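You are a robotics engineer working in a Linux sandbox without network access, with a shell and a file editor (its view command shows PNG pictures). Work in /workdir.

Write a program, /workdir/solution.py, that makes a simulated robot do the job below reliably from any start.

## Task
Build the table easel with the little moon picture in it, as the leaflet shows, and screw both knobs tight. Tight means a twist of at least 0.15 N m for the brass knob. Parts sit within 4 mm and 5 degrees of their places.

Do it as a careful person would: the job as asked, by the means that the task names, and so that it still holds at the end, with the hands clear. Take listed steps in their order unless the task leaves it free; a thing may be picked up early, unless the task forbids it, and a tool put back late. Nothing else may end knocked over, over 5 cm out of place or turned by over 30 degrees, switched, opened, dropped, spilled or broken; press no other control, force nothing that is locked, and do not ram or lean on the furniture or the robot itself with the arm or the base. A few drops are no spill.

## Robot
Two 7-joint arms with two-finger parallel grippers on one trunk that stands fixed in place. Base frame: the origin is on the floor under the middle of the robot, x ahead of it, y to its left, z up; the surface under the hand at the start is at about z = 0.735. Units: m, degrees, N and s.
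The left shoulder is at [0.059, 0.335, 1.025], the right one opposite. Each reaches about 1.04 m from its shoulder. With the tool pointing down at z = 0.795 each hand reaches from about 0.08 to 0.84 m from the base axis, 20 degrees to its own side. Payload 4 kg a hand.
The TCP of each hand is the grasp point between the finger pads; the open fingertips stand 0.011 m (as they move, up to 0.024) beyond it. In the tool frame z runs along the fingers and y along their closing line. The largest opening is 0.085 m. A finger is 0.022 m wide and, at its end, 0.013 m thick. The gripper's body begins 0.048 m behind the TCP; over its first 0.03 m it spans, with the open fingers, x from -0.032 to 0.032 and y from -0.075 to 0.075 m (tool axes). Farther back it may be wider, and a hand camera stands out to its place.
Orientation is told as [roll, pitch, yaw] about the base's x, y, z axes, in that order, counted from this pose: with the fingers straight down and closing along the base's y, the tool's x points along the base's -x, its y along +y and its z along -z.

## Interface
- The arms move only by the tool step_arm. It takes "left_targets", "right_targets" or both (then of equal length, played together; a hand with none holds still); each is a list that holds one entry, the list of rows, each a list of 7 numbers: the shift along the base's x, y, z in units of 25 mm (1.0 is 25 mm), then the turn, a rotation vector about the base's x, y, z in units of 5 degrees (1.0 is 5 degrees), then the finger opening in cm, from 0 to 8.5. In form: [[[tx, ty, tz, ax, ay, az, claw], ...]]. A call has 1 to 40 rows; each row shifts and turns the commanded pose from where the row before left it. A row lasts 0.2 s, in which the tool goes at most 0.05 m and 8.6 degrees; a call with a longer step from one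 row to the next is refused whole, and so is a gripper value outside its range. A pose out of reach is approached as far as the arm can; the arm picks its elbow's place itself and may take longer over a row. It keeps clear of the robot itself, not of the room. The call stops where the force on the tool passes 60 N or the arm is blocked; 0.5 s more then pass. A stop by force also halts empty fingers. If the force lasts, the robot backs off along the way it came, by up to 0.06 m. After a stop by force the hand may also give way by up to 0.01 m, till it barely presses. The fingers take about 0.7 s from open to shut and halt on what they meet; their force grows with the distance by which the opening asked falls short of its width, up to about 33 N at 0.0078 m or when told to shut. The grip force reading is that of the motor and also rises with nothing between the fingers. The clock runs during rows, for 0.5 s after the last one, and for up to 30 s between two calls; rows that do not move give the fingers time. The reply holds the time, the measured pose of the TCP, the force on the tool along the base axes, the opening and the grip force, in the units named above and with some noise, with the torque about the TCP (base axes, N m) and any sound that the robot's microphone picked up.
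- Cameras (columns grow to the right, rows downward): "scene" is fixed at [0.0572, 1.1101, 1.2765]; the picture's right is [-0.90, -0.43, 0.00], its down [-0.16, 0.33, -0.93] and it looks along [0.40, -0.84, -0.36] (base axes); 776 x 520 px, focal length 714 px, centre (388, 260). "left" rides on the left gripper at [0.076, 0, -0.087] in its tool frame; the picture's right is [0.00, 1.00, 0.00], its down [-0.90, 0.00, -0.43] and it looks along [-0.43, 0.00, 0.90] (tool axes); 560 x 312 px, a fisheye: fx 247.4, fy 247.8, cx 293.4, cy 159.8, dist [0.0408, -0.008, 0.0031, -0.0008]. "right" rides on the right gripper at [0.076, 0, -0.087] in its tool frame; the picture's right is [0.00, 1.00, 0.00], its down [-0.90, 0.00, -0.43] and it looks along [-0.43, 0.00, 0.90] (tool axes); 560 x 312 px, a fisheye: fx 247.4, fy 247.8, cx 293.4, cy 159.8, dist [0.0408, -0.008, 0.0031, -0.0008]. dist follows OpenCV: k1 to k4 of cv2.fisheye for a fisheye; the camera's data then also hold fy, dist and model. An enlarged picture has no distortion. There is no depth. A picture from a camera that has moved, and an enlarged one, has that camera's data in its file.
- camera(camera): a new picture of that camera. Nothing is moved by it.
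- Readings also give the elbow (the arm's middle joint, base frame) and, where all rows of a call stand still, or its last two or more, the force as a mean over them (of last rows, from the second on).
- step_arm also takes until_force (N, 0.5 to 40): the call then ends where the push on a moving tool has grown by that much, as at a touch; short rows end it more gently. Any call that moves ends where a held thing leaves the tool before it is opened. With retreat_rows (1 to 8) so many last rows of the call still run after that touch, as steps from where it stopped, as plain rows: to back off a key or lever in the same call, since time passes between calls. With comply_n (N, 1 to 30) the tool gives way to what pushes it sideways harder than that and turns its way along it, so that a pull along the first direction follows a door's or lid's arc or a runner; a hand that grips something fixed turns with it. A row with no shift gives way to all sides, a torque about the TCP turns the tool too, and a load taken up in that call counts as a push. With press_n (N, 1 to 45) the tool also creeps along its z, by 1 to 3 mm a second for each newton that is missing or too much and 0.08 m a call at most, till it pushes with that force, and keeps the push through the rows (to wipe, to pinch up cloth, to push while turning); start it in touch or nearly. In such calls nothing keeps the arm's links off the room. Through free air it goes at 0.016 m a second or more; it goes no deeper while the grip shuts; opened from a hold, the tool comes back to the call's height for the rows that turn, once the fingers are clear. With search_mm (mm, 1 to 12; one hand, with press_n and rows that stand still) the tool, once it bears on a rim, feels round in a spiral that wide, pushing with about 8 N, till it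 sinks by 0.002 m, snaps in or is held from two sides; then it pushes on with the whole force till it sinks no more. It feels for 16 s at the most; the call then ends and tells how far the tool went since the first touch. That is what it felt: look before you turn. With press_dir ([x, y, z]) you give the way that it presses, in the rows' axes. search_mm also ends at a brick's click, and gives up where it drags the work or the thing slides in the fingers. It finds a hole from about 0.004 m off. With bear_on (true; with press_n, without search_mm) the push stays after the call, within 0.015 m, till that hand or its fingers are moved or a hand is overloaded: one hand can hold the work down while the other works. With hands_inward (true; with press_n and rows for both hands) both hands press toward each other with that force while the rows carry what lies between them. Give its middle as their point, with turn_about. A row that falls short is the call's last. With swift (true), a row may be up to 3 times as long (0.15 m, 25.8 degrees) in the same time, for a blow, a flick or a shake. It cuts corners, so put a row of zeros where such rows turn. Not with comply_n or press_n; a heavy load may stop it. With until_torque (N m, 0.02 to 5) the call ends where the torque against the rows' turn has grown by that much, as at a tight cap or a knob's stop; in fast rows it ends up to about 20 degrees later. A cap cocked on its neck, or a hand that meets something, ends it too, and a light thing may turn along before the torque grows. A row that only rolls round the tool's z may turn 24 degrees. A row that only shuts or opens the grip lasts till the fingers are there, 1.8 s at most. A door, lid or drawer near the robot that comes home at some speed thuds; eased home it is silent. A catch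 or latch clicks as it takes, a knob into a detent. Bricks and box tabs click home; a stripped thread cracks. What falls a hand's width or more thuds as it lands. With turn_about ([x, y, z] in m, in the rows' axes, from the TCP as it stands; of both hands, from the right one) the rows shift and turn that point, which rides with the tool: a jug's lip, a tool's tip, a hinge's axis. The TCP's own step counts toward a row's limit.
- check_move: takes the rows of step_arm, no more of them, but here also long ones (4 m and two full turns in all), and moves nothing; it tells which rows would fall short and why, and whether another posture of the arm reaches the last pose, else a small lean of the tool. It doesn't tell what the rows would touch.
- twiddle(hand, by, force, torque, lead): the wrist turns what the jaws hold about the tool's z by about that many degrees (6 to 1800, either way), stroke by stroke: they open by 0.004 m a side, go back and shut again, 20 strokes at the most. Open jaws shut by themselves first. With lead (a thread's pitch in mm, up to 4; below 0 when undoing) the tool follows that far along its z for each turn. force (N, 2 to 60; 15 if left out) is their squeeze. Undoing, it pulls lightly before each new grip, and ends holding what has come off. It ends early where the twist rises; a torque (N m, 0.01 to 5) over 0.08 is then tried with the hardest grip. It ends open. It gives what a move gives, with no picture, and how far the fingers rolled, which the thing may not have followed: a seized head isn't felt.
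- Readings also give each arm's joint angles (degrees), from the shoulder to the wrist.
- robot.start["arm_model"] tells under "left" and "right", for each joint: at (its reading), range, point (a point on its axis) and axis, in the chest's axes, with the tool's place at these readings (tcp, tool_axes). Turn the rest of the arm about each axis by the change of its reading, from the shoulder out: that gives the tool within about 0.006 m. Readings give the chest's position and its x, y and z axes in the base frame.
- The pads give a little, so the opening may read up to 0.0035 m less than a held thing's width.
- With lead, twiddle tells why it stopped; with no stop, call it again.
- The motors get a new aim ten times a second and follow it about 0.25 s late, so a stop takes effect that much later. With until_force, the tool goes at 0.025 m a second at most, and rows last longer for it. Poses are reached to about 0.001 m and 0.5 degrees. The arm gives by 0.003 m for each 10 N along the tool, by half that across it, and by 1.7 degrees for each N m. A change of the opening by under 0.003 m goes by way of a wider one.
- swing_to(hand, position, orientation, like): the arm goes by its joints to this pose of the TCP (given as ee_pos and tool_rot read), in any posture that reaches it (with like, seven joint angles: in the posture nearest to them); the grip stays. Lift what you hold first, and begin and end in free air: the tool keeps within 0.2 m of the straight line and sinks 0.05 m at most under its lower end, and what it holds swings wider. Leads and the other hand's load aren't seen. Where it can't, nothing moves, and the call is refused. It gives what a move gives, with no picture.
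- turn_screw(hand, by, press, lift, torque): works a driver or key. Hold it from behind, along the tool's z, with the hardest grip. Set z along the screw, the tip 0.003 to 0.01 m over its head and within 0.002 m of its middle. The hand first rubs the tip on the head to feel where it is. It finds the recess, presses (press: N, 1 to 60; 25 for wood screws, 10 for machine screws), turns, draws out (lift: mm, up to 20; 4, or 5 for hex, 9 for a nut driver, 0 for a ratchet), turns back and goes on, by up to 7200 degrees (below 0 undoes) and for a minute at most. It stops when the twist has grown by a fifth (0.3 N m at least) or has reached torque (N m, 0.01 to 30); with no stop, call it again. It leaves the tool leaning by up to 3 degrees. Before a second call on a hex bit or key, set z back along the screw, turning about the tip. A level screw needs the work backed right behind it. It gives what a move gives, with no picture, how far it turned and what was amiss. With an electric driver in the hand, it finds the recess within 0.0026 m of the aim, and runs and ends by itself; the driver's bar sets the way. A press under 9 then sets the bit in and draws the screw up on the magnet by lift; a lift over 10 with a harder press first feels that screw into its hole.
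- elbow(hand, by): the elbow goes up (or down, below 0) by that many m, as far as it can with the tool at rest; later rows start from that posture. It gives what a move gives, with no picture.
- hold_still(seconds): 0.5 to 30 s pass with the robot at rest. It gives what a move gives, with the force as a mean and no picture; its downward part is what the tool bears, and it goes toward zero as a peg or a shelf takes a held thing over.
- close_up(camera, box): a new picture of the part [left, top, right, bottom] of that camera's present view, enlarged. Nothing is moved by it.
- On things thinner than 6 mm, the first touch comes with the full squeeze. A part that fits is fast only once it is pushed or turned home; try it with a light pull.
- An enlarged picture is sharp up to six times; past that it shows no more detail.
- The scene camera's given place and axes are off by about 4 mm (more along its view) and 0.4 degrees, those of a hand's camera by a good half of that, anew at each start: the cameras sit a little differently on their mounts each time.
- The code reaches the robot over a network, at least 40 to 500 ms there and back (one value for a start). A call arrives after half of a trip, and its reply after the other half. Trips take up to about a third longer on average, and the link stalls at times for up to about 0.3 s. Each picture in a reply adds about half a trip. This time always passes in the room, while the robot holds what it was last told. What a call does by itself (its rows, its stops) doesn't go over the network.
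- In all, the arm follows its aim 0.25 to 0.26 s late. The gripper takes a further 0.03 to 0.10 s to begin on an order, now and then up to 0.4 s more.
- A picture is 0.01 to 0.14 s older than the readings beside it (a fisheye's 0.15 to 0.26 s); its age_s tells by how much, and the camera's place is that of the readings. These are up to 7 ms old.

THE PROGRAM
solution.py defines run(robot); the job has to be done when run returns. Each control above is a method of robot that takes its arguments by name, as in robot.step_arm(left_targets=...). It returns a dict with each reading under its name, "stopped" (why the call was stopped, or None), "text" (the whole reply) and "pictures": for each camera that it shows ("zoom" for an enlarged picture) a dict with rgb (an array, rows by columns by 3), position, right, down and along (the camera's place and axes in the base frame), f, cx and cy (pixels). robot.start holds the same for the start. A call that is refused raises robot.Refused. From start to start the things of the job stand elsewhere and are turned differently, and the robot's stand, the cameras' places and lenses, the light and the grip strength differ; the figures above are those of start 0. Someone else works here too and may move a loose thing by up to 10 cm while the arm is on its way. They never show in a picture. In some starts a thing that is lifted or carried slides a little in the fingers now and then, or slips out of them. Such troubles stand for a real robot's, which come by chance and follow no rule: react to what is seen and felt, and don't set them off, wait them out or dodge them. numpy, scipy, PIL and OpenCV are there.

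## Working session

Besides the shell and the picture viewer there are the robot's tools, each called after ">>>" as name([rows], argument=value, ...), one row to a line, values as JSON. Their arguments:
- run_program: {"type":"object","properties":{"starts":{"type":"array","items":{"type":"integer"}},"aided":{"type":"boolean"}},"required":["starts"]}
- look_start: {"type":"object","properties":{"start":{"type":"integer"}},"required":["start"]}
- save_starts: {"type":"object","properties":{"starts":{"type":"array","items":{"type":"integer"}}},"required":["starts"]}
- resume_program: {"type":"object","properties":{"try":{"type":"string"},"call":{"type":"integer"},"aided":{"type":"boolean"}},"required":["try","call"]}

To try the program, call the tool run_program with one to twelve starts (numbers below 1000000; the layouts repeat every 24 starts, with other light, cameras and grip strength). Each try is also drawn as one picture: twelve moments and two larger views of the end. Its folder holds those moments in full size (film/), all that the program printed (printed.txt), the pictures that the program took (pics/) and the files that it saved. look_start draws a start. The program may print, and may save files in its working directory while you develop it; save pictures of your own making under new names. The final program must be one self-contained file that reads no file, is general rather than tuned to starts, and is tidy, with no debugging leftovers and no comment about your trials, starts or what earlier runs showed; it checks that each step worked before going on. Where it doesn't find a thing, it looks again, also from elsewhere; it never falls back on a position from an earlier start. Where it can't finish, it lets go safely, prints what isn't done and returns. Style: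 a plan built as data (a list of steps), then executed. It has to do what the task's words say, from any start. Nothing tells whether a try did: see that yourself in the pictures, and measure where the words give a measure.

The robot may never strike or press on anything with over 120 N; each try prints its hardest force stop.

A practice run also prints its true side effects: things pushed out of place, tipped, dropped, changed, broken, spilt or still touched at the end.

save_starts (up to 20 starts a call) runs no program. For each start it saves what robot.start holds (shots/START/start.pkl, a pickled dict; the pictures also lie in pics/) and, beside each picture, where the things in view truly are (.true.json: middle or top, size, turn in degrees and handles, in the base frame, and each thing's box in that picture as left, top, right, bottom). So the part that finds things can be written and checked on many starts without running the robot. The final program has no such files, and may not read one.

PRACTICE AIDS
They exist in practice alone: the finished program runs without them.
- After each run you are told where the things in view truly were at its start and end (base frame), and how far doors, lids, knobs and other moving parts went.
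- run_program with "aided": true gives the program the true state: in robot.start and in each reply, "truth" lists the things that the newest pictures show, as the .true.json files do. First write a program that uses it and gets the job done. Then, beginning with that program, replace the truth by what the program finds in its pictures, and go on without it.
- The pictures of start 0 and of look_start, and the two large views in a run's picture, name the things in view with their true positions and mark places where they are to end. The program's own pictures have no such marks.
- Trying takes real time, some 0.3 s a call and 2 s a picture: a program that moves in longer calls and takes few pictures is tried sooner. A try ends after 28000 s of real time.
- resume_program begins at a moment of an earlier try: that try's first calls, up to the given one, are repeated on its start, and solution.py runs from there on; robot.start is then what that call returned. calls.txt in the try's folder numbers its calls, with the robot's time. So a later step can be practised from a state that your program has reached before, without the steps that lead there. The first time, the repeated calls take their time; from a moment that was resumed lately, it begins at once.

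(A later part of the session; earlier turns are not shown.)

```bash
cd /workdir; sed -n 173,279p src/25_vision.py
```

```text
def edge_maps(views, blockers, grid):
    """For each of eight directions, how plainly the views show an edge at the points of a level grid."""
    maps, seen = np.zeros((8, *grid.shape[:2]), np.float32), 0
    for view in views:
        flat, shown = np.log(view.sample(view.project(grid)) + 60), shown_on_grid(view, grid, blockers)
        gx, gy = cv2.Sobel(flat, -1, 1, 0), cv2.Sobel(flat, -1, 0, 1)
        slopes = [np.linalg.norm(gx * np.sin(a) - gy * np.cos(a), axis=2) for a in np.arange(8) * np.pi / 8]
        for k in range(8):
            plain = ((slopes[k] - slopes[k - 4] - 0.15) / 0.6).clip(0, 1).astype(np.float32)
            maps[k] += shown * cv2.GaussianBlur(cv2.dilate(plain, None), (0, 0), 0.8)
        seen = seen + shown
    return maps / np.maximum(seen, 1)


def top_rim(shape, rest):
    """Points and directions of the edges round the top of a thing at rest."""
    points = apply(rest, shape.edges[:, 0])
    tangents, one, other = (shape.edges[:, k] @ rest[:3, :3].T for k in (1, 2, 3))
    level = tangents.any(1) & (np.abs(tangents[:, 2]) < 0.3) & (np.maximum(one[:, 2], other[:, 2]) > 0.7)
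    rim = level & (points[:, 2] > points[level, 2].max() - 0.007)
    return points[rim], tangents[rim]


def guess_by_outline(shape, stances, views, blockers, area, cell=0.0025, layer=0.005):
    """Scored poses at which the rim of the thing's top lies on edges in the views.

    A stance is a rest, the slope at which the thing leans, and its height over the table.
    """
    spots, pad, yaws = table_grid(area, cell, 0), int(0.1 / cell), np.arange(0, 360, 5)
    rows, columns = spots.shape[:2]

    @functools.lru_cache(None)
    def maps(level):
        return np.pad(edge_maps(views, blockers, spots + level * layer * Z), ((0, 0), (pad, pad), (pad, pad)))

    for rest, slope, height in stances:
        points, tangents = top_rim(shape, rest)
        middle = (points.max(0) + points.min(0)) / 2
        lean = shift(z=height + middle[2] + np.ptp(points[:, 0]) / 2 * np.sin(np.radians(slope))) @ spin(Y, slope)
        rim, scores = apply(lean, points - middle), []
        for yaw in yaws:
            cells = np.round(apply(spin(Z, yaw), rim) / (cell, cell, layer)).astype(int) + (pad, pad, 0)
            ways = np.round((heading(tangents.T) + yaw) / 22.5).astype(int) % 8
            scores.append(sum(maps(level)[way, j:j + rows, i:i + columns] for (i, j, level), way in zip(cells, ways)))
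        for (score, at), flip in itertools.product(peaks(np.max(scores, axis=0) / len(rim), 5, int(0.015 / cell)), (0, 180)):
            yaw = yaws[np.argmax([found[at] for found in scores])]
            yield score, on_table(*spots[at][:2], yaw) @ lean @ spin(Z, flip) @ shift(*-middle) @ rest


def guess_by_colour(shape, stances, views, blockers, area, cell=0.0025):
    """Scored poses at which a small round thing lies on a spot of its colour."""
    for rest, _, height in stances:
        middle = apply(rest, shape.middle)
        grid = table_grid(area, cell, height + middle[2])
        shown = [shown_on_grid(view, grid, blockers) for view in views]
        spots = sum(s * shape.colour(*view.tint(view.project(grid))) for s, view in zip(shown, views))
        spots = spots / np.maximum(sum(shown), 1)
        spots = cv2.GaussianBlur(spots, (0, 0), 0.006 / cell) - cv2.GaussianBlur(spots, (0, 0), 0.02 / cell)
        for score, at in peaks(spots, 4, int(0.02 / cell)):
            for turn in range(0, 360, 120 if abs(rest[2, 2]) > 0.5 else 45):
                yield score, on_table(*grid[at][:2], turn) @ shift(2 * MM, 0, height) @ shift(*-middle[:2]) @ rest


def guess(shape, stances, views, blockers, area):
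    """Poses at which a thing may lie in an area of the table, the likeliest first."""
    scored = (guess_by_colour if shape is KNOB else guess_by_outline)(shape, stances, views, blockers, area)
    return [pose for _, pose in sorted(scored, key=lambda option: -option[0])]


def has_room(shape, pose, blockers):
    return shape.boxes.at(pose).gap(blockers) > -6 * MM


def search(shape, views, blockers, area, tolerance=0.6):
    """The pose of a thing that rests somewhere on the table in its usual way, or None."""
    top, where = shape.top
    guesses = [pose @ inverse(where) for pose in guess(top, [(shape.rest @ where, 0, 0)], views, blockers, area)]
    return best_fit(shape, guesses, views, blockers, tolerance, lambda pose: has_room(shape, pose, blockers),
                    windows=MEDIUM if shape is KNOB else COARSE)


def clutter(views, known, area, cell=0.005, coarse=4):
    """Columns that hold all the colourful things on the table which are not among the known ones."""
    grid = table_grid(area, cell, 0)
    heights, verdicts = np.zeros(grid.shape[:2], np.float32), []
    for view in views:
        hue, saturation, brightness = view.tint(view.project(grid))
        colourful = (saturation > 0.25) & (brightness > 0.5) & ((hue < 185) | (hue > 260))
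        colourful = cv2.dilate(cv2.erode(colourful.astype(np.float32), np.ones((2, 2))), None)
        verdicts.append((2 * colourful - 1) * (shown_on_grid(view, grid, known.grown(0.008), 1) > 0.5))
    standing = np.ones(grid.shape[:2], bool)
    for height in np.arange(0.01, 0.14, 0.01):
        votes = []
        for view, verdict in zip(views, verdicts):
            eye = view.pose[:3, 3]
            behind = eye + (grid - eye) * (eye[2] - TABLE_Z) / (eye[2] - TABLE_Z - height)
            places = (behind - grid[0, 0])[..., :2] / cell
            votes.append(cv2.remap(verdict, places.astype(np.float32), None, cv2.INTER_NEAREST))
        filled = (np.min(votes, axis=0) >= 0) & (np.sum(votes, axis=0) >= 2)
        heights[filled & standing] = height + 0.01
        standing &= cv2.dilate(filled.astype(np.uint8), np.ones((5, 5))) > 0
    tops = cv2.dilate(heights, np.ones((coarse, coarse)), anchor=(0, 0))[::coarse, ::coarse]
    middles = grid[::coarse, ::coarse][tops > 0] + (coarse - 1) * cell / 2 * (X + Y)
    return Boxes([frame(middle) for middle in middles],
                 [(coarse * cell / 2, coarse * cell / 2, top) for top in tops[tops > 0]])
```

```bash
cd /workdir; grep "would meet" runs/029_start63/trace.txt | cut -c1-420; grep -l check_move dev/*.py; cat > /tmp/probe.py <<'E'
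def run(robot):
    import re, pickle
    work = Workplace(robot)
    arm = work.arms[1]
    out = []
    other = work.arms[0]
    work.go(other, viewpoint(np.array([0.45, 0.35, TABLE_Z]), 0.45, 0, 0, 180))
    work.go(arm, viewpoint(np.array([0.45, -0.28, TABLE_Z]), 0.45, 45, 12, 180))
    rng = np.random.default_rng(1)
    n = 0
    while n < 260:
        wrist = np.array([rng.uniform(-0.08, 0.2), rng.uniform(-0.25, 0.2), rng.uniform(0.85, 1.35)])
        lean, az = rng.uniform(10, 85), rng.uniform(-50, 80)
        axes = (spin(Z, az) @ spin(Y, -lean) @ spin(Z, 180 - az + rng.uniform(-90, 90)) @ DOWN)[:3, :3]
        goal = frame(wrist + WRIST_BACK * axes[:, 2], axes)
        path = glide(arm.aim, goal)
        if len(path) > 40: continue
        arm.bounds = WIDE_JOINTS
        track = arm.follow(arm.joints, path, WIDE_JOINTS)
        if track is None or goal[2, 3] < 0.75: continue
        n += 1
        r = robot.check_move(right_targets=[arm.rows(path)])
        out.append((path, track, r['text']))
    pickle.dump(out, open('probe.pkl', 'wb'))
    print(out[0][2]); print(out[1][2])
E
cat src/*.py /tmp/probe.py > solution.py
```

```text
141 t259.6 step_arm   L n5 p[494.5, 68.0, 837.9] r[179.5, 80.2, 0.3] F[1.2, 0.3, 0.3] T[-0.02, 0.01, -0.03] w31.7  ["left hand out of reach, approached as far as the arm can: row 3 (row 3: the arm would meet the robot's body; short by 0.011 m and 0.0 degrees)"] <mount/carry_out/release/open_and_leave/drive>
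dev/e2.py
```

>>> run_program(starts=[73], aided=true)

```text
start 73: the program ran to its end; ended at 51 s after 262 calls; force stops 0; side effects: none; picture: runs/038_start73/film.png
truly, at the start (base frame, m): easel base middle [0.403, -0.025, 0.761], turned 71.0 degrees; easel mast middle [0.443, 0.101, 0.742], turned -92.0 degrees; easel mast middle [0.471, 0.151, 0.742], turned -92.0 degrees; easel ledge middle [0.424, -0.192, 0.744], turned -19.0 degrees; easel top bar middle [0.409, -0.34, 0.744], turned -32.0 degrees; little moon picture middle [0.657, 0.184, 0.798], turned -102.0 degrees; brass knob middle [0.511, 0.314, 0.744], turned 115.0 degrees; brass knob middle [0.37, 0.206, 0.744], turned 175.0 degrees; leaflet middle [0.627, -0.2, 0.868], turned -90.0 degrees; sealed gold glitter bottle middle [0.38, 0.41, 0.793], turned -90.0 degrees; sealed silver metallic bottle middle [0.47, 0.42, 0.786], turned -90.0 degrees; picture holder middle [0.657, 0.184, 0.75], turned -102.0 degrees; caddy handle middle [0.47, 0.49, 0.791], turned 90.0 degrees; wide chip brush middle [0.547, 0.451, 0.751], turned 0.0 degrees; sealed base coat jar middle [0.39, 0.49, 0.772], turned -90.0 degrees
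truly, at the end (base frame, m): easel base middle [0.403, -0.025, 0.761], turned 71.0 degrees; easel mast middle [0.443, 0.101, 0.742], turned -92.0 degrees; easel mast middle [0.471, 0.151, 0.742], turned -92.0 degrees; easel ledge middle [0.424, -0.192, 0.744], turned -19.0 degrees; easel top bar middle [0.409, -0.34, 0.744], turned -32.0 degrees; little moon picture middle [0.657, 0.184, 0.798], turned -102.0 degrees; brass knob middle [0.511, 0.314, 0.744], turned 115.0 degrees; brass knob middle [0.37, 0.206, 0.744], turned 175.0 degrees; sealed gold glitter bottle middle [0.38, 0.41, 0.793], turned -90.0 degrees; sealed silver metallic bottle middle [0.47, 0.42, 0.786], turned -90.0 degrees; caddy handle middle [0.47, 0.49, 0.791], turned 90.0 degrees; sealed base coat jar middle [0.39, 0.49, 0.772], turned -90.0 degrees; wide chip brush middle [0.547, 0.451, 0.751], turned 0.0 degrees; leaflet middle [0.627, -0.2, 0.868], turned -90.0 degrees; narrow chip brush middle [0.615, 0.451, 0.751], turned 0.0 degrees; brush rest middle [0.595, 0.461, 0.743], turned -90.0 degrees
every row is in reach
every row is in reach
```

```bash
cd /workdir; cat > /tmp/pa.py <<'E'
import pickle,re,numpy as np,collections
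out=pickle.load(open('/workdir/runs/038_start73/probe.pkl','rb'))
print(collections.Counter(re.sub(r'[-\d.]+','N',o[2])[:150] for o in out).most_common(8))
import matplotlib
E
python3 /tmp/pa.py; python3 - <<'E'
import pickle,re,numpy as np
out=pickle.load(open('/workdir/runs/038_start73/probe.pkl','rb'))
R=[]
for path,track,t in out:
    m=re.search(r"row (\d+): the arm would meet the robot's body",t)
    if m:
        k=int(m.group(1))-1; w=lambda p:np.round((p[:3,3]-0.31*p[:3,2])*1e3)
        R.append((*w(path[k]),*w(path[k-1]),*np.round(path[k][:3,2],2)))
for r in sorted(R,key=lambda r:r[2]): print(np.array(r[:3]),np.array(r[3:6]),r[6:] and np.array(r[6:]))
ok=[(p[-1][:3,3]-0.31*p[-1][:3,2])*1e3 for p,_,t in out if 'every row' in t]
ok=np.array(ok); d=np.hypot(ok[:,0],ok[:,1]); print('closest ok'); print(np.round(ok[np.argsort(d)[:25]]))
E
```

```text
[('every row is in reach', 199), ("right hand would fall short: row N (row N: the arm would meet the robot's body; short by N m and N degrees; no clear posture reaches the last pose fro", 16), ("right hand would fall short: row N, N (row N: the arm would meet the robot's body; short by N m and N degrees; no clear posture reaches the last pose ", 10), ("right hand would fall short: row N, N, N, N (row N: the arm would meet the robot's body; short by N m and N degrees; no clear posture reaches the last", 5), ("right hand would fall short: row N, N, N (row N: the arm would meet the robot's body; short by N m and N degrees; no clear posture reaches the last po", 5), ("right hand would fall short: row N, N, N, N, N (row N: the arm would meet the robot's body; short by N m and N degrees; another posture of the arm rea", 4), ("right hand would fall short: row N, N, N, N (row N: the arm would meet the robot's body; short by N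 m and N degrees; another posture of the arm reache", 4), ('right hand would fall short: row N (row N: the arm would meet the other arm; short by N m and N degrees; no clear posture reaches the last pose from h', 4)]
[   4.   -7. 1066.] [  24.  -43. 1117.] [ 0.73 -0.59 -0.33]
[ -56.  -43. 1128.] [ -30.  -72. 1159.] [ 0.55 -0.57 -0.61]
[  22.   13. 1132.] [  39.  -20. 1157.] [ 0.75 -0.25 -0.61]
[ -32.  -37. 1140.] [ -16.  -69. 1163.] [ 0.82  0.49 -0.31]
[  17.   16. 1160.] [  36.  -16. 1176.] [ 0.44  0.13 -0.89]
[  -9.  -32. 1174.] [  13.  -67. 1195.] [ 0.72  0.21 -0.67]
[  19.   57. 1174.] [  35.   26. 1187.] [ 0.2   0.11 -0.97]
[ -57.  -42. 1178.] [ -38.  -71. 1195.] [ 0.73  0.53 -0.44]
[  13.   25. 1182.] [  37.  -18. 1205.] [ 0.46 -0.36 -0.81]
[   5.    5. 1191.] [  28.  -33. 1210.] [ 0.34 -0.22 -0.91]
[   2.   39. 1192.] [  18.    4. 1208.] [ 0.79  0.27 -0.55]
[  10.   -6. 1192.] [  32.  -43. 1211.] [ 0.35 -0.23 -0.91]
[  30.   16. 1193.] [  47.  -16. 1207.] [ 0.34  0.15 -0.93]
[ -63.  -58. 1212.] [ -38.  -84. 1224.] [ 0.43  0.16 -0.89]
[ -14.  -40. 1223.] [   5.  -70. 1237.] [ 0.64  0.47 -0.61]
[ -62.  -55. 1224.] [ -37.  -82. 1236.] [ 0.22 -0.04 -0.97]
[ -59.  -49. 1228.] [ -40.  -77. 1242.] [ 0.67  0.59 -0.44]
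[  33.   11. 1231.] [  55.  -32. 1248.] [ 0.38 -0.26 -0.89]
[  11.   -8. 1231.] [  28.  -36. 1241.] [ 0.07  0.17 -0.98]
[  31.   38. 1233.] [  48.    4. 1244.] [ 0.3   0.06 -0.95]
[   8.   27. 1236.] [  24.   -2. 1246.] [ 0.46  0.45 -0.76]
[ -16.  -37. 1236.] [ 1.000e+00 -7.100e+01  1.252e+03] [ 0.83  0.41 -0.38]
[ -35.  -91. 1238.] [ -13. -115. 1248.] [ 0.1   0.18 -0.98]
[  27.   16. 1251.] [  43.  -15. 1259.] [ 0.27  0.28 -0.92]
[   6.    7. 1256.] [  29.  -32. 1267.] [ 0.39 -0.14 -0.91]
[  20.  -32. 1257.] [  38.  -60. 1265.] [ 0.25  0.23 -0.94]
[  16.    5. 1262.] [  35.  -33. 1275.] [ 0.79  0.16 -0.59]
[  20.  -29. 1264.] [  44.  -67. 1276.] [ 0.47 -0.09 -0.88]
[   7.  -37. 1265.] [  28.  -67. 1274.] [ 0.33  0.15 -0.93]
[   3.   19. 1267.] [  18.  -14. 1277.] [ 0.73  0.5  -0.47]
[  -5.  -19. 1291.] [  15.  -50. 1297.] [ 0.57  0.35 -0.75]
[  20.  -31. 1296.] [  43.  -69. 1304.] [ 0.53 -0.09 -0.84]
[  13.  -41. 1297.] [  38.  -78. 1305.] [ 0.27 -0.19 -0.94]
[  -9.  -30. 1298.] [  11.  -68. 1311.] [ 0.91 -0.01 -0.41]
[   8.  -29. 1303.] [  24.  -55. 1309.] [ 0.38  0.6  -0.71]
[  26.   -8. 1303.] [  47.  -44. 1309.] [ 0.27 -0.04 -0.96]
[ -22.  -51. 1303.] [   6.  -87. 1311.] [ 0.35 -0.23 -0.91]
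[   8. -240. 1306.] [  41. -259. 1317.] [ 0.37 -0.29 -0.89]
[  19.   -8. 1310.] [  41.  -48. 1318.] [ 0.74  0.06 -0.67]
[  28.   40. 1310.] [  47.    2. 1314.] [ 0.39  0.01 -0.92]
[  31.  -14. 1314.] [  50.  -46. 1320.] [ 0.29 -0.23 -0.93]
[  53. -189. 1315.] [  84. -220. 1325.] [ 0.21 -0.23 -0.95]
[  -6.  -11. 1316.] [  24.  -56. 1325.] [ 0.44 -0.3  -0.85]
[  17.   48. 1321.] [  36.   13. 1324.] [ 0.34  0.09 -0.94]
[ -20.  -45. 1323.] [  -3.  -77. 1332.] [ 0.88  0.3  -0.38]
[  18.    2. 1324.] [  40.  -35. 1331.] [ 0.39 -0.32 -0.86]
[ -29.  -64. 1325.] [   0.  -98. 1329.] [ 0.34 -0.12 -0.93]
[  -3.  -30. 1327.] [  17.  -59. 1330.] [ 0.17  0.17 -0.97]
[  25.   28. 1331.] [  40.   -2. 1334.] [ 0.38  0.43 -0.82]
[ -20. -247. 1334.] [  17. -265. 1338.] [ 0.37  0.08 -0.93]
[  19.  -31. 1336.] [  39.  -62. 1338.] [ 0.35  0.26 -0.9 ]
[  23. -147. 1338.] [  49. -175. 1344.] [ 0.31 -0.31 -0.9 ]
[ -63.  -66. 1345.] [ -51.  -90. 1352.] [ 0.97  0.2  -0.14]
[  13.   21. 1347.] [  31.  -12. 1349.] [ 0.53  0.22 -0.82]
[ -26.  -56. 1347.] [ -11.  -85. 1352.] [ 0.74  0.58 -0.34]
[  52. -284. 1348.] [  82. -299. 1351.] [ 0.22 -0.05 -0.97]
closest ok
[[  20.  -11. 1254.]
 [  16.   22. 1305.]
 [  35.    4. 1233.]
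 [  29.  -23. 1200.]
 [  35.   17. 1244.]
 [   4.  -39. 1164.]
 [  18.  -43. 1187.]
 [  44.   19. 1304.]
 [  51.  -17. 1271.]
 [  28.  -47. 1255.]
 [  46.  -35. 1344.]
 [  20.  -55. 1305.]
 [  65.    8. 1207.]
 [  27.   64. 1296.]
 [ -24.  -68. 1232.]
 [  57.  -45. 1123.]
 [  74.   -0. 1345.]
 [  49.   60. 1281.]
 [  28.   77. 1284.]
 [  79.  -25. 1165.]
 [  45.  -71. 1245.]
 [   7.  -85. 1258.]
 [  36.  -82. 1269.]
 [  58.  -70. 1268.]
 [  56.  -77. 1262.]]Traceback (most recent call last):
  File "/tmp/pa.py", line 4, in <module>
    import matplotlib
ModuleNotFoundError: No module named 'matplotlib'
```

```bash
cd /workdir; sed -i 's/wrist = np.array(.*/wrist = np.array([rng.uniform(0.0, 0.25), rng.uniform(-0.35, 0.2), rng.uniform(0.74, 1.1)])/; s/lean, az = .*/lean, az = rng.uniform(35, 100), rng.uniform(-50, 80)/; s/n < 260/n < 400/' /tmp/probe.py; cat src/*.py /tmp/probe.py > solution.py
```

```text
(no output)
```

>>> run_program(starts=[73], aided=true)

```text
start 73: the program ran to its end; ended at 170 s after 402 calls; force stops 0; side effects: none; picture: runs/039_start73/film.png
truly, at the start (base frame, m): easel base middle [0.403, -0.025, 0.761], turned 71.0 degrees; easel mast middle [0.443, 0.101, 0.742], turned -92.0 degrees; easel mast middle [0.471, 0.151, 0.742], turned -92.0 degrees; easel ledge middle [0.424, -0.192, 0.744], turned -19.0 degrees; easel top bar middle [0.409, -0.34, 0.744], turned -32.0 degrees; little moon picture middle [0.657, 0.184, 0.798], turned -102.0 degrees; brass knob middle [0.511, 0.314, 0.744], turned 115.0 degrees; brass knob middle [0.37, 0.206, 0.744], turned 175.0 degrees; leaflet middle [0.627, -0.2, 0.868], turned -90.0 degrees; sealed gold glitter bottle middle [0.38, 0.41, 0.793], turned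 -90.0 degrees; sealed silver metallic bottle middle [0.47, 0.42, 0.786], turned -90.0 degrees; picture holder middle [0.657, 0.184, 0.75], turned -102.0 degrees; caddy handle middle [0.47, 0.49, 0.791], turned 90.0 degrees; wide chip brush middle [0.547, 0.451, 0.751], turned 0.0 degrees; sealed base coat jar middle [0.39, 0.49, 0.772], turned -90.0 degrees
truly, at the end (base frame, m): easel base middle [0.403, -0.025, 0.761], turned 71.0 degrees; easel mast middle [0.443, 0.101, 0.742], turned -92.0 degrees; easel mast middle [0.471, 0.151, 0.742], turned -92.0 degrees; easel ledge middle [0.424, -0.192, 0.744], turned -19.0 degrees; easel top bar middle [0.409, -0.34, 0.744], turned -32.0 degrees; little moon picture middle [0.657, 0.184, 0.798], turned -102.0 degrees; brass knob middle [0.511, 0.314, 0.744], turned 115.0 degrees; brass knob middle [0.37, 0.206, 0.744], turned 175.0 degrees; sealed gold glitter bottle middle [0.38, 0.41, 0.793], turned -90.0 degrees; sealed silver metallic bottle middle [0.47, 0.42, 0.786], turned -90.0 degrees; caddy handle middle [0.47, 0.49, 0.791], turned 90.0 degrees; sealed base coat jar middle [0.39, 0.49, 0.772], turned -90.0 degrees; wide chip brush middle [0.547, 0.451, 0.751], turned 0.0 degrees; leaflet middle [0.627, -0.2, 0.868], turned -90.0 degrees; narrow chip brush middle [0.615, 0.451, 0.751], turned 0.0 degrees; brush rest middle [0.595, 0.461, 0.743], turned -90.0 degrees
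every row is in reach
every row is in reach
```

```bash
cd /workdir; python3 - <<'E'
import pickle,re,numpy as np,collections
np.set_printoptions(suppress=True)
out=pickle.load(open('/workdir/runs/039_start73/probe.pkl','rb'))
print(collections.Counter((re.search(r"row \d+: ([^;]*)",o[2]) or [0,'ok'])[1] for o in out).most_common(8))
R=[]
for path,track,t in out:
    m=re.search(r"row (\d+): the arm would meet the robot's body",t)
    if m:
        k=int(m.group(1))-1; w=lambda p:np.round((p[:3,3]-0.31*p[:3,2])*1e3)
        R.append((*w(path[k]),*w(path[k-1]),*np.round(path[k][:3,2],2)))
for r in sorted(R,key=lambda r:r[2]): print(np.array(r[:3]),np.array(r[3:6]),r[6:] and np.array(r[6:]))
ok=[(p[-1][:3,3]-0.31*p[-1][:3,2])*1e3 for p,_,t in out if 'every row' in t]
ok=np.array(ok); d=np.hypot(ok[:,0],ok[:,1]); print('closest ok'); o=np.round(ok[np.argsort(d)[:70]]); print([tuple(map(int,v)) for v in o[np.argsort(o[:,2])]])
E
```

```text
[('ok', 378), ("the arm would meet the robot's body", 21), ('the arm would meet the other arm', 1)]
[ 38. 152. 763.] [ 38. 128. 815.] [ 0.79 -0.61  0.11]
[ 21.  24. 959.] [ 29.   5. 997.] [ 0.73 -0.66 -0.18]
[ 14. 195. 966.] [  29.  155. 1003.] [ 0.54 -0.58 -0.62]
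[   6.  117. 1012.] [  23.   80. 1041.] [ 0.58 -0.27 -0.77]
[  21.   55. 1027.] [  33.   22. 1066.] [ 0.82 -0.46 -0.32]
[  24.   48. 1029.] [  35.   22. 1077.] [ 0.66 -0.74 -0.12]
[  26.   46. 1047.] [  36.   17. 1092.] [ 0.72 -0.68 -0.18]
[  16.   -3. 1047.] [  27.  -26. 1082.] [ 0.78 -0.55 -0.3 ]
[  17.   83. 1051.] [  17.   46. 1088.] [ 0.98 -0.16  0.1 ]
[  18.   -3. 1052.] [  28.  -30. 1090.] [ 0.87 -0.44 -0.22]
[  22.   -5. 1056.] [  33.  -25. 1086.] [ 0.64 -0.66 -0.4 ]
[  10.   88. 1057.] [  20.   44. 1102.] [ 0.93 -0.34 -0.14]
[  18.   10. 1058.] [  20.  -13. 1096.] [ 0.89 -0.45  0.07]
[  11.   37. 1062.] [  31.   -0. 1092.] [ 0.58 -0.22 -0.78]
[  14.   14. 1073.] [  22.  -13. 1102.] [ 0.97 -0.14 -0.22]
[  15.   66. 1074.] [  34.   24. 1108.] [ 0.69 -0.37 -0.63]
[  13.   23. 1075.] [  31.  -19. 1113.] [ 0.88 -0.18 -0.44]
[  24.   27. 1111.] [  43.  -12. 1140.] [ 0.66 -0.28 -0.69]
[  17.  -17. 1111.] [  22.  -55. 1144.] [ 0.99  0.16 -0.02]
[  21.   11. 1114.] [  41.  -31. 1147.] [ 0.82 -0.12 -0.55]
[  25.   52. 1124.] [  47.    6. 1155.] [ 0.5  -0.4  -0.77]
closest ok
[(50, 68, 893), (53, 71, 896), (79, 51, 898), (47, 48, 910), (59, 55, 916), (41, 27, 922), (43, 94, 955), (91, 33, 963), (50, 70, 976), (38, 21, 977), (87, -8, 990), (92, -2, 995), (20, -42, 999), (38, 83, 1001), (28, 100, 1003), (90, -9, 1006), (86, 46, 1011), (17, -57, 1017), (31, -11, 1018), (38, -31, 1027), (58, 66, 1028), (39, 70, 1028), (32, 51, 1030), (57, 40, 1033), (97, 3, 1035), (46, 17, 1035), (96, -36, 1039), (74, 22, 1040), (47, 88, 1040), (26, 56, 1042), (93, 2, 1042), (39, 84, 1043), (33, 65, 1047), (36, -21, 1049), (47, 90, 1051), (3, 82, 1052), (33, 50, 1053), (26, 48, 1055), (58, -18, 1056), (26, -9, 1058), (1, 102, 1060), (13, 89, 1062), (48, 67, 1062), (47, 0, 1065), (67, 68, 1065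), (83, 13, 1069), (42, 82, 1070), (83, -21, 1070), (50, 48, 1071), (30, 68, 1072), (89, -51, 1074), (68, 51, 1074), (39, 36, 1074), (48, 43, 1074), (79, -18, 1075), (68, -25, 1081), (66, 56, 1081), (21, 21, 1084), (48, 72, 1084), (78, 56, 1086), (15, 76, 1086), (42, 22, 1088), (20, 57, 1089), (26, 15, 1090), (17, 43, 1094), (24, 72, 1095), (51, 64, 1096), (40, -44, 1098), (59, 55, 1099), (51, 36, 1099)]
```

```bash
cd /workdir; grep -h "TROUBLE" runs/0[123]*/trace.txt | sed 's/ [a-z_]*\/.*//' | sort | uniq -c | sort -rn | head -30; head -30 dev/xlib.py; head -40 dev/rl.py; ls runs | wc -l
```

```text
     18 !! TROUBLE there is no way to move the ledge
     15 !! TROUBLE the ledge slipped out of the fingers
     14 !! TROUBLE the picture is not plain to see in the fingers
     14 !! TROUBLE the mast slipped out of the fingers
     14 !! TROUBLE the ledge is not in sight
     12 !! TROUBLE there is no way to move the knob
     10 !! TROUBLE the knob is not in sight
      9 !! TROUBLE the knob slipped out of the fingers
      7 !! TROUBLE the top bar slipped out of the fingers
      7 !! TROUBLE the right arm has no clear way
      7 !! TROUBLE the right arm did not get through
      6 !! TROUBLE there is no way to nudge the picture
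      5 !! TROUBLE the knob is no longer where it was
      5 !! TROUBLE the knob does not sit in its place
      4 !! TROUBLE there is no way to move the top bar
      4 !! TROUBLE the picture holder is not in sight
      4 !! TROUBLE the mast is no longer where it was
      4 !! TROUBLE the left arm has no clear way
      4 !! TROUBLE the left arm did not get through
      4 !! TROUBLE the knob is out of reach screw_tight
      4 !! TROUBLE the knob does not go in
      4 !! TROUBLE the fingers did not close on the ledge as they should
      4 !! TROUBLE the base is no longer where it was
      3 !! TROUBLE the picture is not in sight
      3 !! TROUBLE the mast is not in sight
      3 !! TROUBLE the knob has slid in the fingers
      3 !! TROUBLE the fingers did not close on the mast as they should
      3 !! TROUBLE the base is not plain to see
      3 !! TROUBLE CRASH Traceback (most recent call last):
      2 !! TROUBLE the mast is not plain to see
import numpy as np, cv2, time, pickle, os
from scipy.spatial.transform import Rotation as Rot
R0 = np.diag([-1.0, 1.0, -1.0])
def rpy(r=0, p=0, y=0):
    return Rot.from_euler('xyz', [r, p, y], degrees=True).as_matrix() @ R0
class X:
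    def __init__(s, robot):
        s.r = robot; s.last = robot.start; s.claw = {'left': 8.5, 'right': 8.5}; s.log=[]
    def pose(s, h):
        return np.array(s.last[h + '_ee_pos']), rpy(*s.last[h + '_tool_rot'])
    def rows(s, h, p, R, claw, v=0.04, w=8.0):
        p0, Ra = s.pose(h)
        d = np.array(p) - p0
        rv = np.degrees(Rot.from_matrix(R @ Ra.T).as_rotvec())
        n = int(max(1, np.ceil(np.linalg.norm(d) / v), np.ceil(np.linalg.norm(rv) / w)))
        return [list(map(float, [*(d / n / 0.025), *(rv / n / 5), claw]))] * n
    def go(s, h, p, R=None, claw=None, v=0.04, w=8.0, **kw):
        if R is None: R = s.pose(h)[1]
        if claw is not None: s.claw[h] = claw
        rows = s.rows(h, p, R, s.claw[h], v, w)
        while rows:
            t=time.time()
            s.last = s.r.step_arm(**{h + '_targets': [rows[:40]]}, **kw); rows = rows[40:]
        q, Q = s.pose(h)
        print('go', h, np.round(p, 4), 'err', np.round((q - p) * 1e3, 1), np.round(np.degrees(Rot.from_matrix(Q @ R.T).as_rotvec()), 1), s.last['stopped'], 'F', s.last[h+'_ft_force'], 'w', s.last[h+'_gripper_width'], 'J', s.last[h+'_joint angles'], list(s.last.get('pictures',{})), 'rt %.1f'%(time.time()-t))
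        return s.last
    def zoom(s, h, box, tag=''):
        r = s.r.close_up(camera=h, box=box)
        z = r['pictures']['zoom']; z['hand']=h; z['tag']=tag
        if h!='scene': z['tp'],z['tR']=s.pose(h)
"""load real-run logs"""
from lib import *
import lib,io,os,warnings
warnings.filterwarnings('ignore', message='Gimbal')
class U(pickle.Unpickler):
    def find_class(s,m,n): return lib.__dict__[n] if n in('Part','Arm','Workplace','Boxes','View','Grip','Move') else super().find_class(m,n)
    def persistent_load(s,p):
        if p[0]=='shape': return next(v for v in lib.__dict__.values() if isinstance(v,Shape) and v.name==p[1])
        if p[0]=='robot': return None
        return list(FITTINGS.values())[p[1]].places[p[2]]
def rundir(r): return glob.glob(f'/workdir/runs/{r}')[0] if '_' in r else None
def checkpoint(r,n):
    k,state,start=U(open(f'/workdir/runs/{r}/cp{n}.pkl','rb')).load(); w=Workplace.__new__(Workplace); w.__dict__.update(state); w.start=start; [setattr(a,"bounds",getattr(a,"bounds",EASY_JOINTS)) for a in w.arms]; return w
def records(r,name):
    out=[]
    with open(f'/workdir/runs/{r}/{name}.pkl','rb') as f:
        try:
            while True: out.append(pickle.load(f))
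        except EOFError: return out
SH={v.name:v for v in lib.__dict__.values() if isinstance(v,Shape)}
def mkview(d,mount=None):
    g=d['given']; v=View(dict(rgb=cv2.imdecode(d['jpg'],1),position=g[:3,3],right=g[:3,0],down=g[:3,1],along=g[:3,2],f=d['focal'],cx=d['centre'][0]+.5,cy=d['centre'][1]+.5),d['mount'] if mount is None else mount,Boxes(*d['blockers'])); v.n=d['n']; v.arm=d['arm']; v.parts=d['parts']; return v
def views(r):
    if os.path.exists(f'/workdir/runs/{r}/views.pkl'): return {d['n']:d for d in records(r,'views')}
    return {d['n']:d for d in (pickle.load(open(f,'rb')) for f in glob.glob(f'/workdir/runs/{r}/view*.pkl'))}
def fmt(pose): return '(%.1f %.1f %.1f | %.1f %.1f %.1f)' % (*(pose[:3, 3] * 1e3), *Rotation.from_matrix(pose[:3, :3]).as_euler('xyz', degrees=True))
107
```

```bash
cd /workdir; cat dev/slips.py | head -30; cat dev/lib.py | head -30; cat dev/kf.py; grep -h "left the tool" runs/0[123]*/trace.txt | sed -E 's/ r\[.*STOP/ STOP/' | cut -c1-200 | awk '{print $4,$5,$6,$7,$8,$9,$10,$11,$NF}' | head -60
```

```text
import re,sys,glob,numpy as np
for f in sorted(sum((glob.glob(f'/workdir/runs/{b}_*/trace.txt') for b in sys.argv[1:]),[])):
    out=[]; name=None; t0=None
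    for l in open(f):
        m=re.match(r'   MOVE (\w+( \w+)?) (left|right).*(mount|SHIFT)',l)
        if m: name=m[1].split()[-1][:3]+('*' if m[4]=='SHIFT' else ''); t0=None
        m=re.match(r'(\d+) t([\d.]+) .* ([LR]) n(\d+) p(\[.*?\])',l)
        if not m: continue
        t=float(m[2]); p=np.array(eval(m[5]))
        if 'pick_up/pick_up/set_claw' in l or ('pick_up/feel' in l): t0,p0=t,p
        if 'left the tool' in l: out.append('%s dt%.1f dz%d dxy%d row%s/%s%s'%(name,t-t0,p[2]-p0[2],np.linalg.norm((p-p0)[:2]),re.search(r'row (\d+)',l)[1] if re.search(r'STOP\[row (\d+)',l) else '?',m[4],' thud' if 'thud' in l else ''))
    if out: print(f.split('/')[3],' | '.join(out))
import glob,sys,time,pickle
sys.path.insert(0,'/workdir/dev')
exec(compile(''.join(open(f).read() for f in sorted(glob.glob('/workdir/src/*.py'))),'/tmp/all.py','exec'))
open('/tmp/all.py','w').write(''.join(open(f).read() for f in sorted(glob.glob('/workdir/src/*.py'))))
np.set_printoptions(suppress=True,linewidth=200,precision=3)
def overlay(view,items,sc=1.0,blockers=Boxes()):
    im=np.ascontiguousarray((255*(view.image/255.)**.75).astype(np.uint8)[...,::-1]); im=cv2.resize(im,None,fx=sc,fy=sc)
    for shape,pose in items:
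        if pose is None: continue
        p,al,m,w=match(shape,pose,view,blockers,2.4)
        for u,mm,ww in zip((view.project(p)+.5)*sc-.5,m,w):
            cv2.circle(im,(int(u[0]*16),int(u[1]*16)),18,(255,0,0) if ww>.5 and abs(mm)<1.2 else (0,0,255),-1,cv2.LINE_AA,4)
    return im
def sheet(ims,cols,out='/tmp/m.png'):
    ims=list(ims)
    while len(ims)%cols: ims.append(ims[0]*0)
    cv2.imwrite(out,np.vstack([np.hstack(ims[i:i+cols]) for i in range(0,len(ims),cols)]))
from kcp import *
cases=pickle.load(open('/workdir/dev/falls.pkl','rb'))
def case(i):
    r,n,k,pose,what=cases[i]; w=from_cp(r,n); w.parts[k].put(KNOB.laid(pose)[1] if w.parts[k].shape is KNOB else pose,None); return w,w.parts[k],what
def test(i):
    w,p,what=case(i); t0=time.time(); res='FAIL'
    for _ in range(7):
        others=[q for q in w.all(p.shape) if q.place is None and q is not p]
        w.parts=[q for q in w.parts if q not in others]
        try: mount(w,p.shape)
        except Trouble as e: w.note.append('[%s]'%e); break
        if p.place is not None: res='ok'; break
    print(i,res,what,' '.join(w.note)[:130],'cpu%d'%(time.time()-t0),flush=True)
if __name__=='__main__':
    for s in sys.argv[1:]: test(int(s))
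L n22 p[596.1, 43.6, 984.6] STOP[row 7 (left <mount/carry_out/go/travel/drive>
L n10 p[645.4, 191.6, 802.7] STOP[row 1 (left <review/park/go/travel/drive>
L n33 p[463.6, 115.6, 841.9] STOP[row 12 (left <mount/carry_out/go/travel/drive>
{'press_n': 10} R n1 p[693.5, -14.1, 943.3] STOP[row <screw_tight/run_down/tighten/roll/drive>
L n20 p[471.4, 78.4, 986.6] STOP[row 14 (left <mount/carry_out/go/travel/drive>
{'until_force': 4} R n7 p[453.1, -34.8, 951.2] STOP[row <mount/carry_out/push_home/feel/drive>
L n10 p[619.2, 153.6, 814.7] STOP[row 2 (left <mount/review/park/travel/drive>
R n9 p[630.4, -211.2, 814.4] STOP[row 1 (right <mount/review/park/travel/drive>
R n21 p[629.6, -210.7, 994.9] STOP[row 7 (right <mount/carry_out/go/travel/drive>
L n17 p[593.1, 179.0, 882.3] STOP[row 14 (left <mount/carry_out/go/travel/drive>
R n19 p[545.7, -36.0, 985.4] STOP[row 14 (right <mount/carry_out/go/travel/drive>
R n21 p[420.1, -211.8, 849.8] STOP[row 3 (right <mount/carry_out/go/travel/drive>
R n13 p[560.6, -206.4, 931.5] STOP[row 5 (right <mount/carry_out/go/travel/drive>
L n24 p[578.7, 192.2, 852.9] STOP[row 3 (left <mount/carry_out/go/travel/drive>
L n4 p[461.0, 311.5, 801.0] STOP[row 4 (left <action/mount/pick_up/pick_up/drive>
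R n23 p[408.3, -319.7, 984.9] STOP[row 9 (right <mount/carry_out/go/travel/drive>
R n21 p[657.8, -41.2, 995.9] STOP[row 14 (right <mount/carry_out/go/travel/drive>
R n14 p[654.8, 4.7, 994.9] STOP[row 12 (right <mount/carry_out/go/travel/drive>
L n2 p[621.8, 240.3, 773.2] STOP[row 1 (left <mount/carry/set_down/travel/drive>
L n32 p[619.8, 104.5, 998.0] STOP[row 29 (left <mount/carry_out/go/travel/drive>
R n15 p[683.9, -133.1, 1003.2] STOP[row 7 (right <mount/carry_out/go/travel/drive>
L n17 p[500.3, 71.3, 802.7] STOP[row 1 (left <mount/carry_out/go/travel/drive>
{'until_force': 6} R n29 p[450.3, -20.1, 853.5] STOP[row <mount/carry_out/push_home/feel/drive>
R n26 p[461.6, -87.4, 982.5] STOP[row 25 (right <mount/carry_out/go/travel/drive>
R n4 p[566.3, -159.1, 798.4] STOP[row 4 (right <action/mount/pick_up/pick_up/drive>
R n21 p[662.5, -119.8, 835.2] STOP[row 3 (right <mount/carry_out/go/travel/drive>
R n18 p[651.9, -89.0, 982.4] STOP[row 13 (right <mount/carry_out/go/travel/drive>
L n16 p[598.9, 42.3, 985.3] STOP[row 7 (left <mount/carry_out/go/travel/drive>
L n16 p[573.0, 236.7, 990.0] STOP[row 8 (left <mount/carry_out/go/travel/drive>
L n14 p[601.4, 150.8, 987.6] STOP[row 10 (left <mount/carry_out/go/travel/drive>
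L n17 p[500.6, 70.7, 924.0] STOP[row 7 (left <mount/carry_out/go/travel/drive>
R n27 p[601.6, -185.0, 982.1] STOP[row 17 (right <mount/carry_out/go/travel/drive>
L n15 p[630.5, 191.2, 850.7] STOP[row 3 (left <mount/carry_out/go/travel/drive>
L n32 p[440.7, 65.9, 828.6] STOP[row 9 (left <mount/carry_out/go/travel/drive>
R n21 p[389.6, -20.4, 978.4] STOP[row 21 (right <mount/carry_out/go/travel/drive>
R n4 p[573.0, -421.3, 797.3] STOP[row 4 (right <action/mount/pick_up/pick_up/drive>
R n30 p[463.3, -96.8, 980.8] STOP[row 23 (right <mount/carry_out/go/travel/drive>
```

```bash
cd /workdir; grep "^== 13" runs/037_start76/trace.txt | head -2; cat dev/kcp.py; cat > dev/z1.py <<'E'
from kcp import *
w=from_cp('037_start76',565)
p=w.one(PICTURE); way=-0.0055; fingers=finger_boxes(0.0)
side = p.pose @ spin(Z, 180 * (way > 0)) @ shift(PICTURE.boxes.halves[0, 0])
for height, lean, turn in itertools.product((0.06, 0.085,0.095), (45, 30, 20, 10,0), range(0, 360, 90)):
    slant = spin(Y, lean) @ spin(Z, turn) @ DOWN @ shift(z=-fingertip(0.0))
    touch = side @ shift(-fingers.at(slant).corners()[..., 0].min(), 0, height) @ slant
    start, end = (shift(*side[:3, 0] * out) @ touch for out in (NUDGE_START, -abs(way)))
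    print(height,lean,turn,round(hand_boxes(0.0).at(end).gap(w.solids(p))*1e3),round(hand_boxes(0.0).at(start).gap(w.room)*1e3),[(round(a.slack(start)*1e3),round(a.strain(start),2)) for a in w.arms], np.round(apply(inverse(side),apply(touch,fingertip(0)*Z))*1e3))
E
cd dev; python3 z1.py | sed 's/np.float64//g'
```

```text
== 13 see that the picture stands in the middle call 550 cpu59
== 13 see that the picture stands in the middle call 558 cpu61
"""kin sim from a real checkpoint: kcp.py RUN CP"""
from kin import *
import rl,why
def from_cp(r,n):
    w=rl.checkpoint(r,n); f=Fake(w.start); f.work=w; w.robot=f; w.note=[]; w.views=[]
    for a in w.arms: b=f.arms[a.name]; b.joints,b.pose,b.width=a.joints.copy(),a.pose.copy(),a.width
    return w
def go_on(w,most=22):
    t0=time.time(); tries=Counter()
    while (st:=first(st for st in PLAN if not st.done(w))) and tries[st.words]<4:
        tries[st.words]+=1
        try: st.action(w,*st.arguments)
        except Trouble as e: w.note.append('[%s]'%e)
    print('FAIL' if st else 'ok',' '.join(w.note),'cpu%d'%(time.time()-t0))
if __name__=='__main__': go_on(from_cp(sys.argv[1],int(sys.argv[2])))
0.06 45 0 18 -88 [(-215, inf), (-176, inf)] [ 8. -0. 60.]
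0.06 45 90 12 -89 [(-216, inf), (-177, inf)] [ 9. -0. 60.]
0.06 45 180 18 -88 [(-215, inf), (-176, inf)] [ 8. -0. 60.]
0.06 45 270 12 -89 [(-216, inf), (-177, inf)] [ 9. -0. 60.]
0.06 30 0 18 -18 [(-155, inf), (-122, inf)] [10. -0. 60.]
0.06 30 90 -4 -27 [(-156, inf), (-124, inf)] [11. -0. 60.]
0.06 30 180 18 -33 [(-155, inf), (-122, inf)] [10. -0. 60.]
0.06 30 270 -4 -27 [(-156, inf), (-124, inf)] [11. -0. 60.]
0.06 20 0 12 14 [(-110, inf), (-80, inf)] [10. -0. 60.]
0.06 20 90 -13 -20 [(-115, inf), (-85, inf)] [16. -0. 60.]
0.06 20 180 12 -33 [(-110, inf), (-80, inf)] [10. -0. 60.]
0.06 20 270 -13 -20 [(-115, inf), (-85, inf)] [16. -0. 60.]
0.06 10 0 3 33 [(-62, inf), (-35, inf)] [11. -0. 60.]
0.06 10 90 -18 -15 [(-73, inf), (-46, inf)] [24. -0. 60.]
0.06 10 180 3 -12 [(-62, inf), (-35, inf)] [11. -0. 60.]
0.06 10 270 -18 -15 [(-73, inf), (-46, inf)] [24. -0. 60.]
0.06 0 0 -2 35 [(-19, inf), (7, (0.39))] [19. -0. 60.]
0.06 0 90 -18 -7 [(-30, inf), (-3, inf)] [31. -0. 60.]
0.06 0 180 -2 5 [(-19, inf), (7, (0.32))] [19. -0. 60.]
0.06 0 270 -18 -7 [(-30, inf), (-3, inf)] [31. -0. 60.]
0.085 45 0 11 -88 [(-215, inf), (-180, inf)] [ 8. -0. 85.]
0.085 45 90 10 -89 [(-217, inf), (-181, inf)] [ 9. -0. 85.]
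0.085 45 180 11 -88 [(-215, inf), (-180, inf)] [ 8. -0. 85.]
0.085 45 270 10 -89 [(-217, inf), (-181, inf)] [ 9. -0. 85.]
0.085 30 0 11 -18 [(-157, inf), (-128, inf)] [10. -0. 85.]
0.085 30 90 10 -20 [(-158, inf), (-129, inf)] [11. -0. 85.]
0.085 30 180 11 -21 [(-157, inf), (-128, inf)] [10. -0. 85.]
0.085 30 270 10 -20 [(-158, inf), (-129, inf)] [11. -0. 85.]
0.085 20 0 10 26 [(-112, inf), (-87, inf)] [10. -0. 85.]
0.085 20 90 11 -8 [(-117, inf), (-92, inf)] [16. -0. 85.]
0.085 20 180 10 -21 [(-112, inf), (-87, inf)] [10. -0. 85.]
0.085 20 270 11 -8 [(-117, inf), (-92, inf)] [16. -0. 85.]
0.085 10 0 7 45 [(-65, inf), (-42, inf)] [11. -0. 85.]
0.085 10 90 5 -3 [(-77, inf), (-53, inf)] [24. -0. 85.]
0.085 10 180 7 0 [(-65, inf), (-42, inf)] [11. -0. 85.]
0.085 10 270 5 -3 [(-77, inf), (-53, inf)] [24. -0. 85.]
0.085 0 0 9 47 [(-23, inf), (-1, inf)] [19. -0. 85.]
0.085 0 90 -2 5 [(-33, inf), (-11, inf)] [31. -0. 85.]
0.085 0 180 9 17 [(-23, inf), (-1, inf)] [19. -0. 85.]
0.085 0 270 -2 5 [(-33, inf), (-11, inf)] [31. -0. 85.]
0.095 45 0 5 -88 [(-216, inf), (-181, inf)] [ 8. -0. 95.]
0.095 45 90 5 -89 [(-217, inf), (-183, inf)] [ 9. -0. 95.]
0.095 45 180 5 -88 [(-216, inf), (-181, inf)] [ 8. -0. 95.]
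0.095 45 270 5 -89 [(-217, inf), (-183, inf)] [ 9. -0. 95.]
0.095 30 0 6 -18 [(-158, inf), (-130, inf)] [10. -0. 95.]
0.095 30 90 5 -20 [(-159, inf), (-132, inf)] [11. -0. 95.]
0.095 30 180 6 -26 [(-158, inf), (-130, inf)] [10. -0. 95.]
0.095 30 270 5 -20 [(-159, inf), (-132, inf)] [11. -0. 95.]
0.095 20 0 6 31 [(-114, inf), (-90, inf)] [10. -0. 95.]
0.095 20 90 9 -3 [(-119, inf), (-94, inf)] [16. -0. 95.]
0.095 20 180 6 -16 [(-114, inf), (-90, inf)] [10. -0. 95.]
0.095 20 270 9 -3 [(-119, inf), (-94, inf)] [16. -0. 95.]
0.095 10 0 6 50 [(-67, inf), (-45, inf)] [11. -0. 95.]
0.095 10 90 12 2 [(-78, inf), (-56, inf)] [24. -0. 95.]
0.095 10 180 6 5 [(-67, inf), (-45, inf)] [11. -0. 95.]
0.095 10 270 12 2 [(-78, inf), (-56, inf)] [24. -0. 95.]
0.095 0 0 10 50 [(-25, inf), (-4, inf)] [19. -0. 95.]
0.095 0 90 8 10 [(-35, inf), (-14, inf)] [31. -0. 95.]
0.095 0 180 10 21 [(-25, inf), (-4, inf)] [19. -0. 95.]
0.095 0 270 8 10 [(-35, inf), (-14, inf)] [31. -0. 95.]
```

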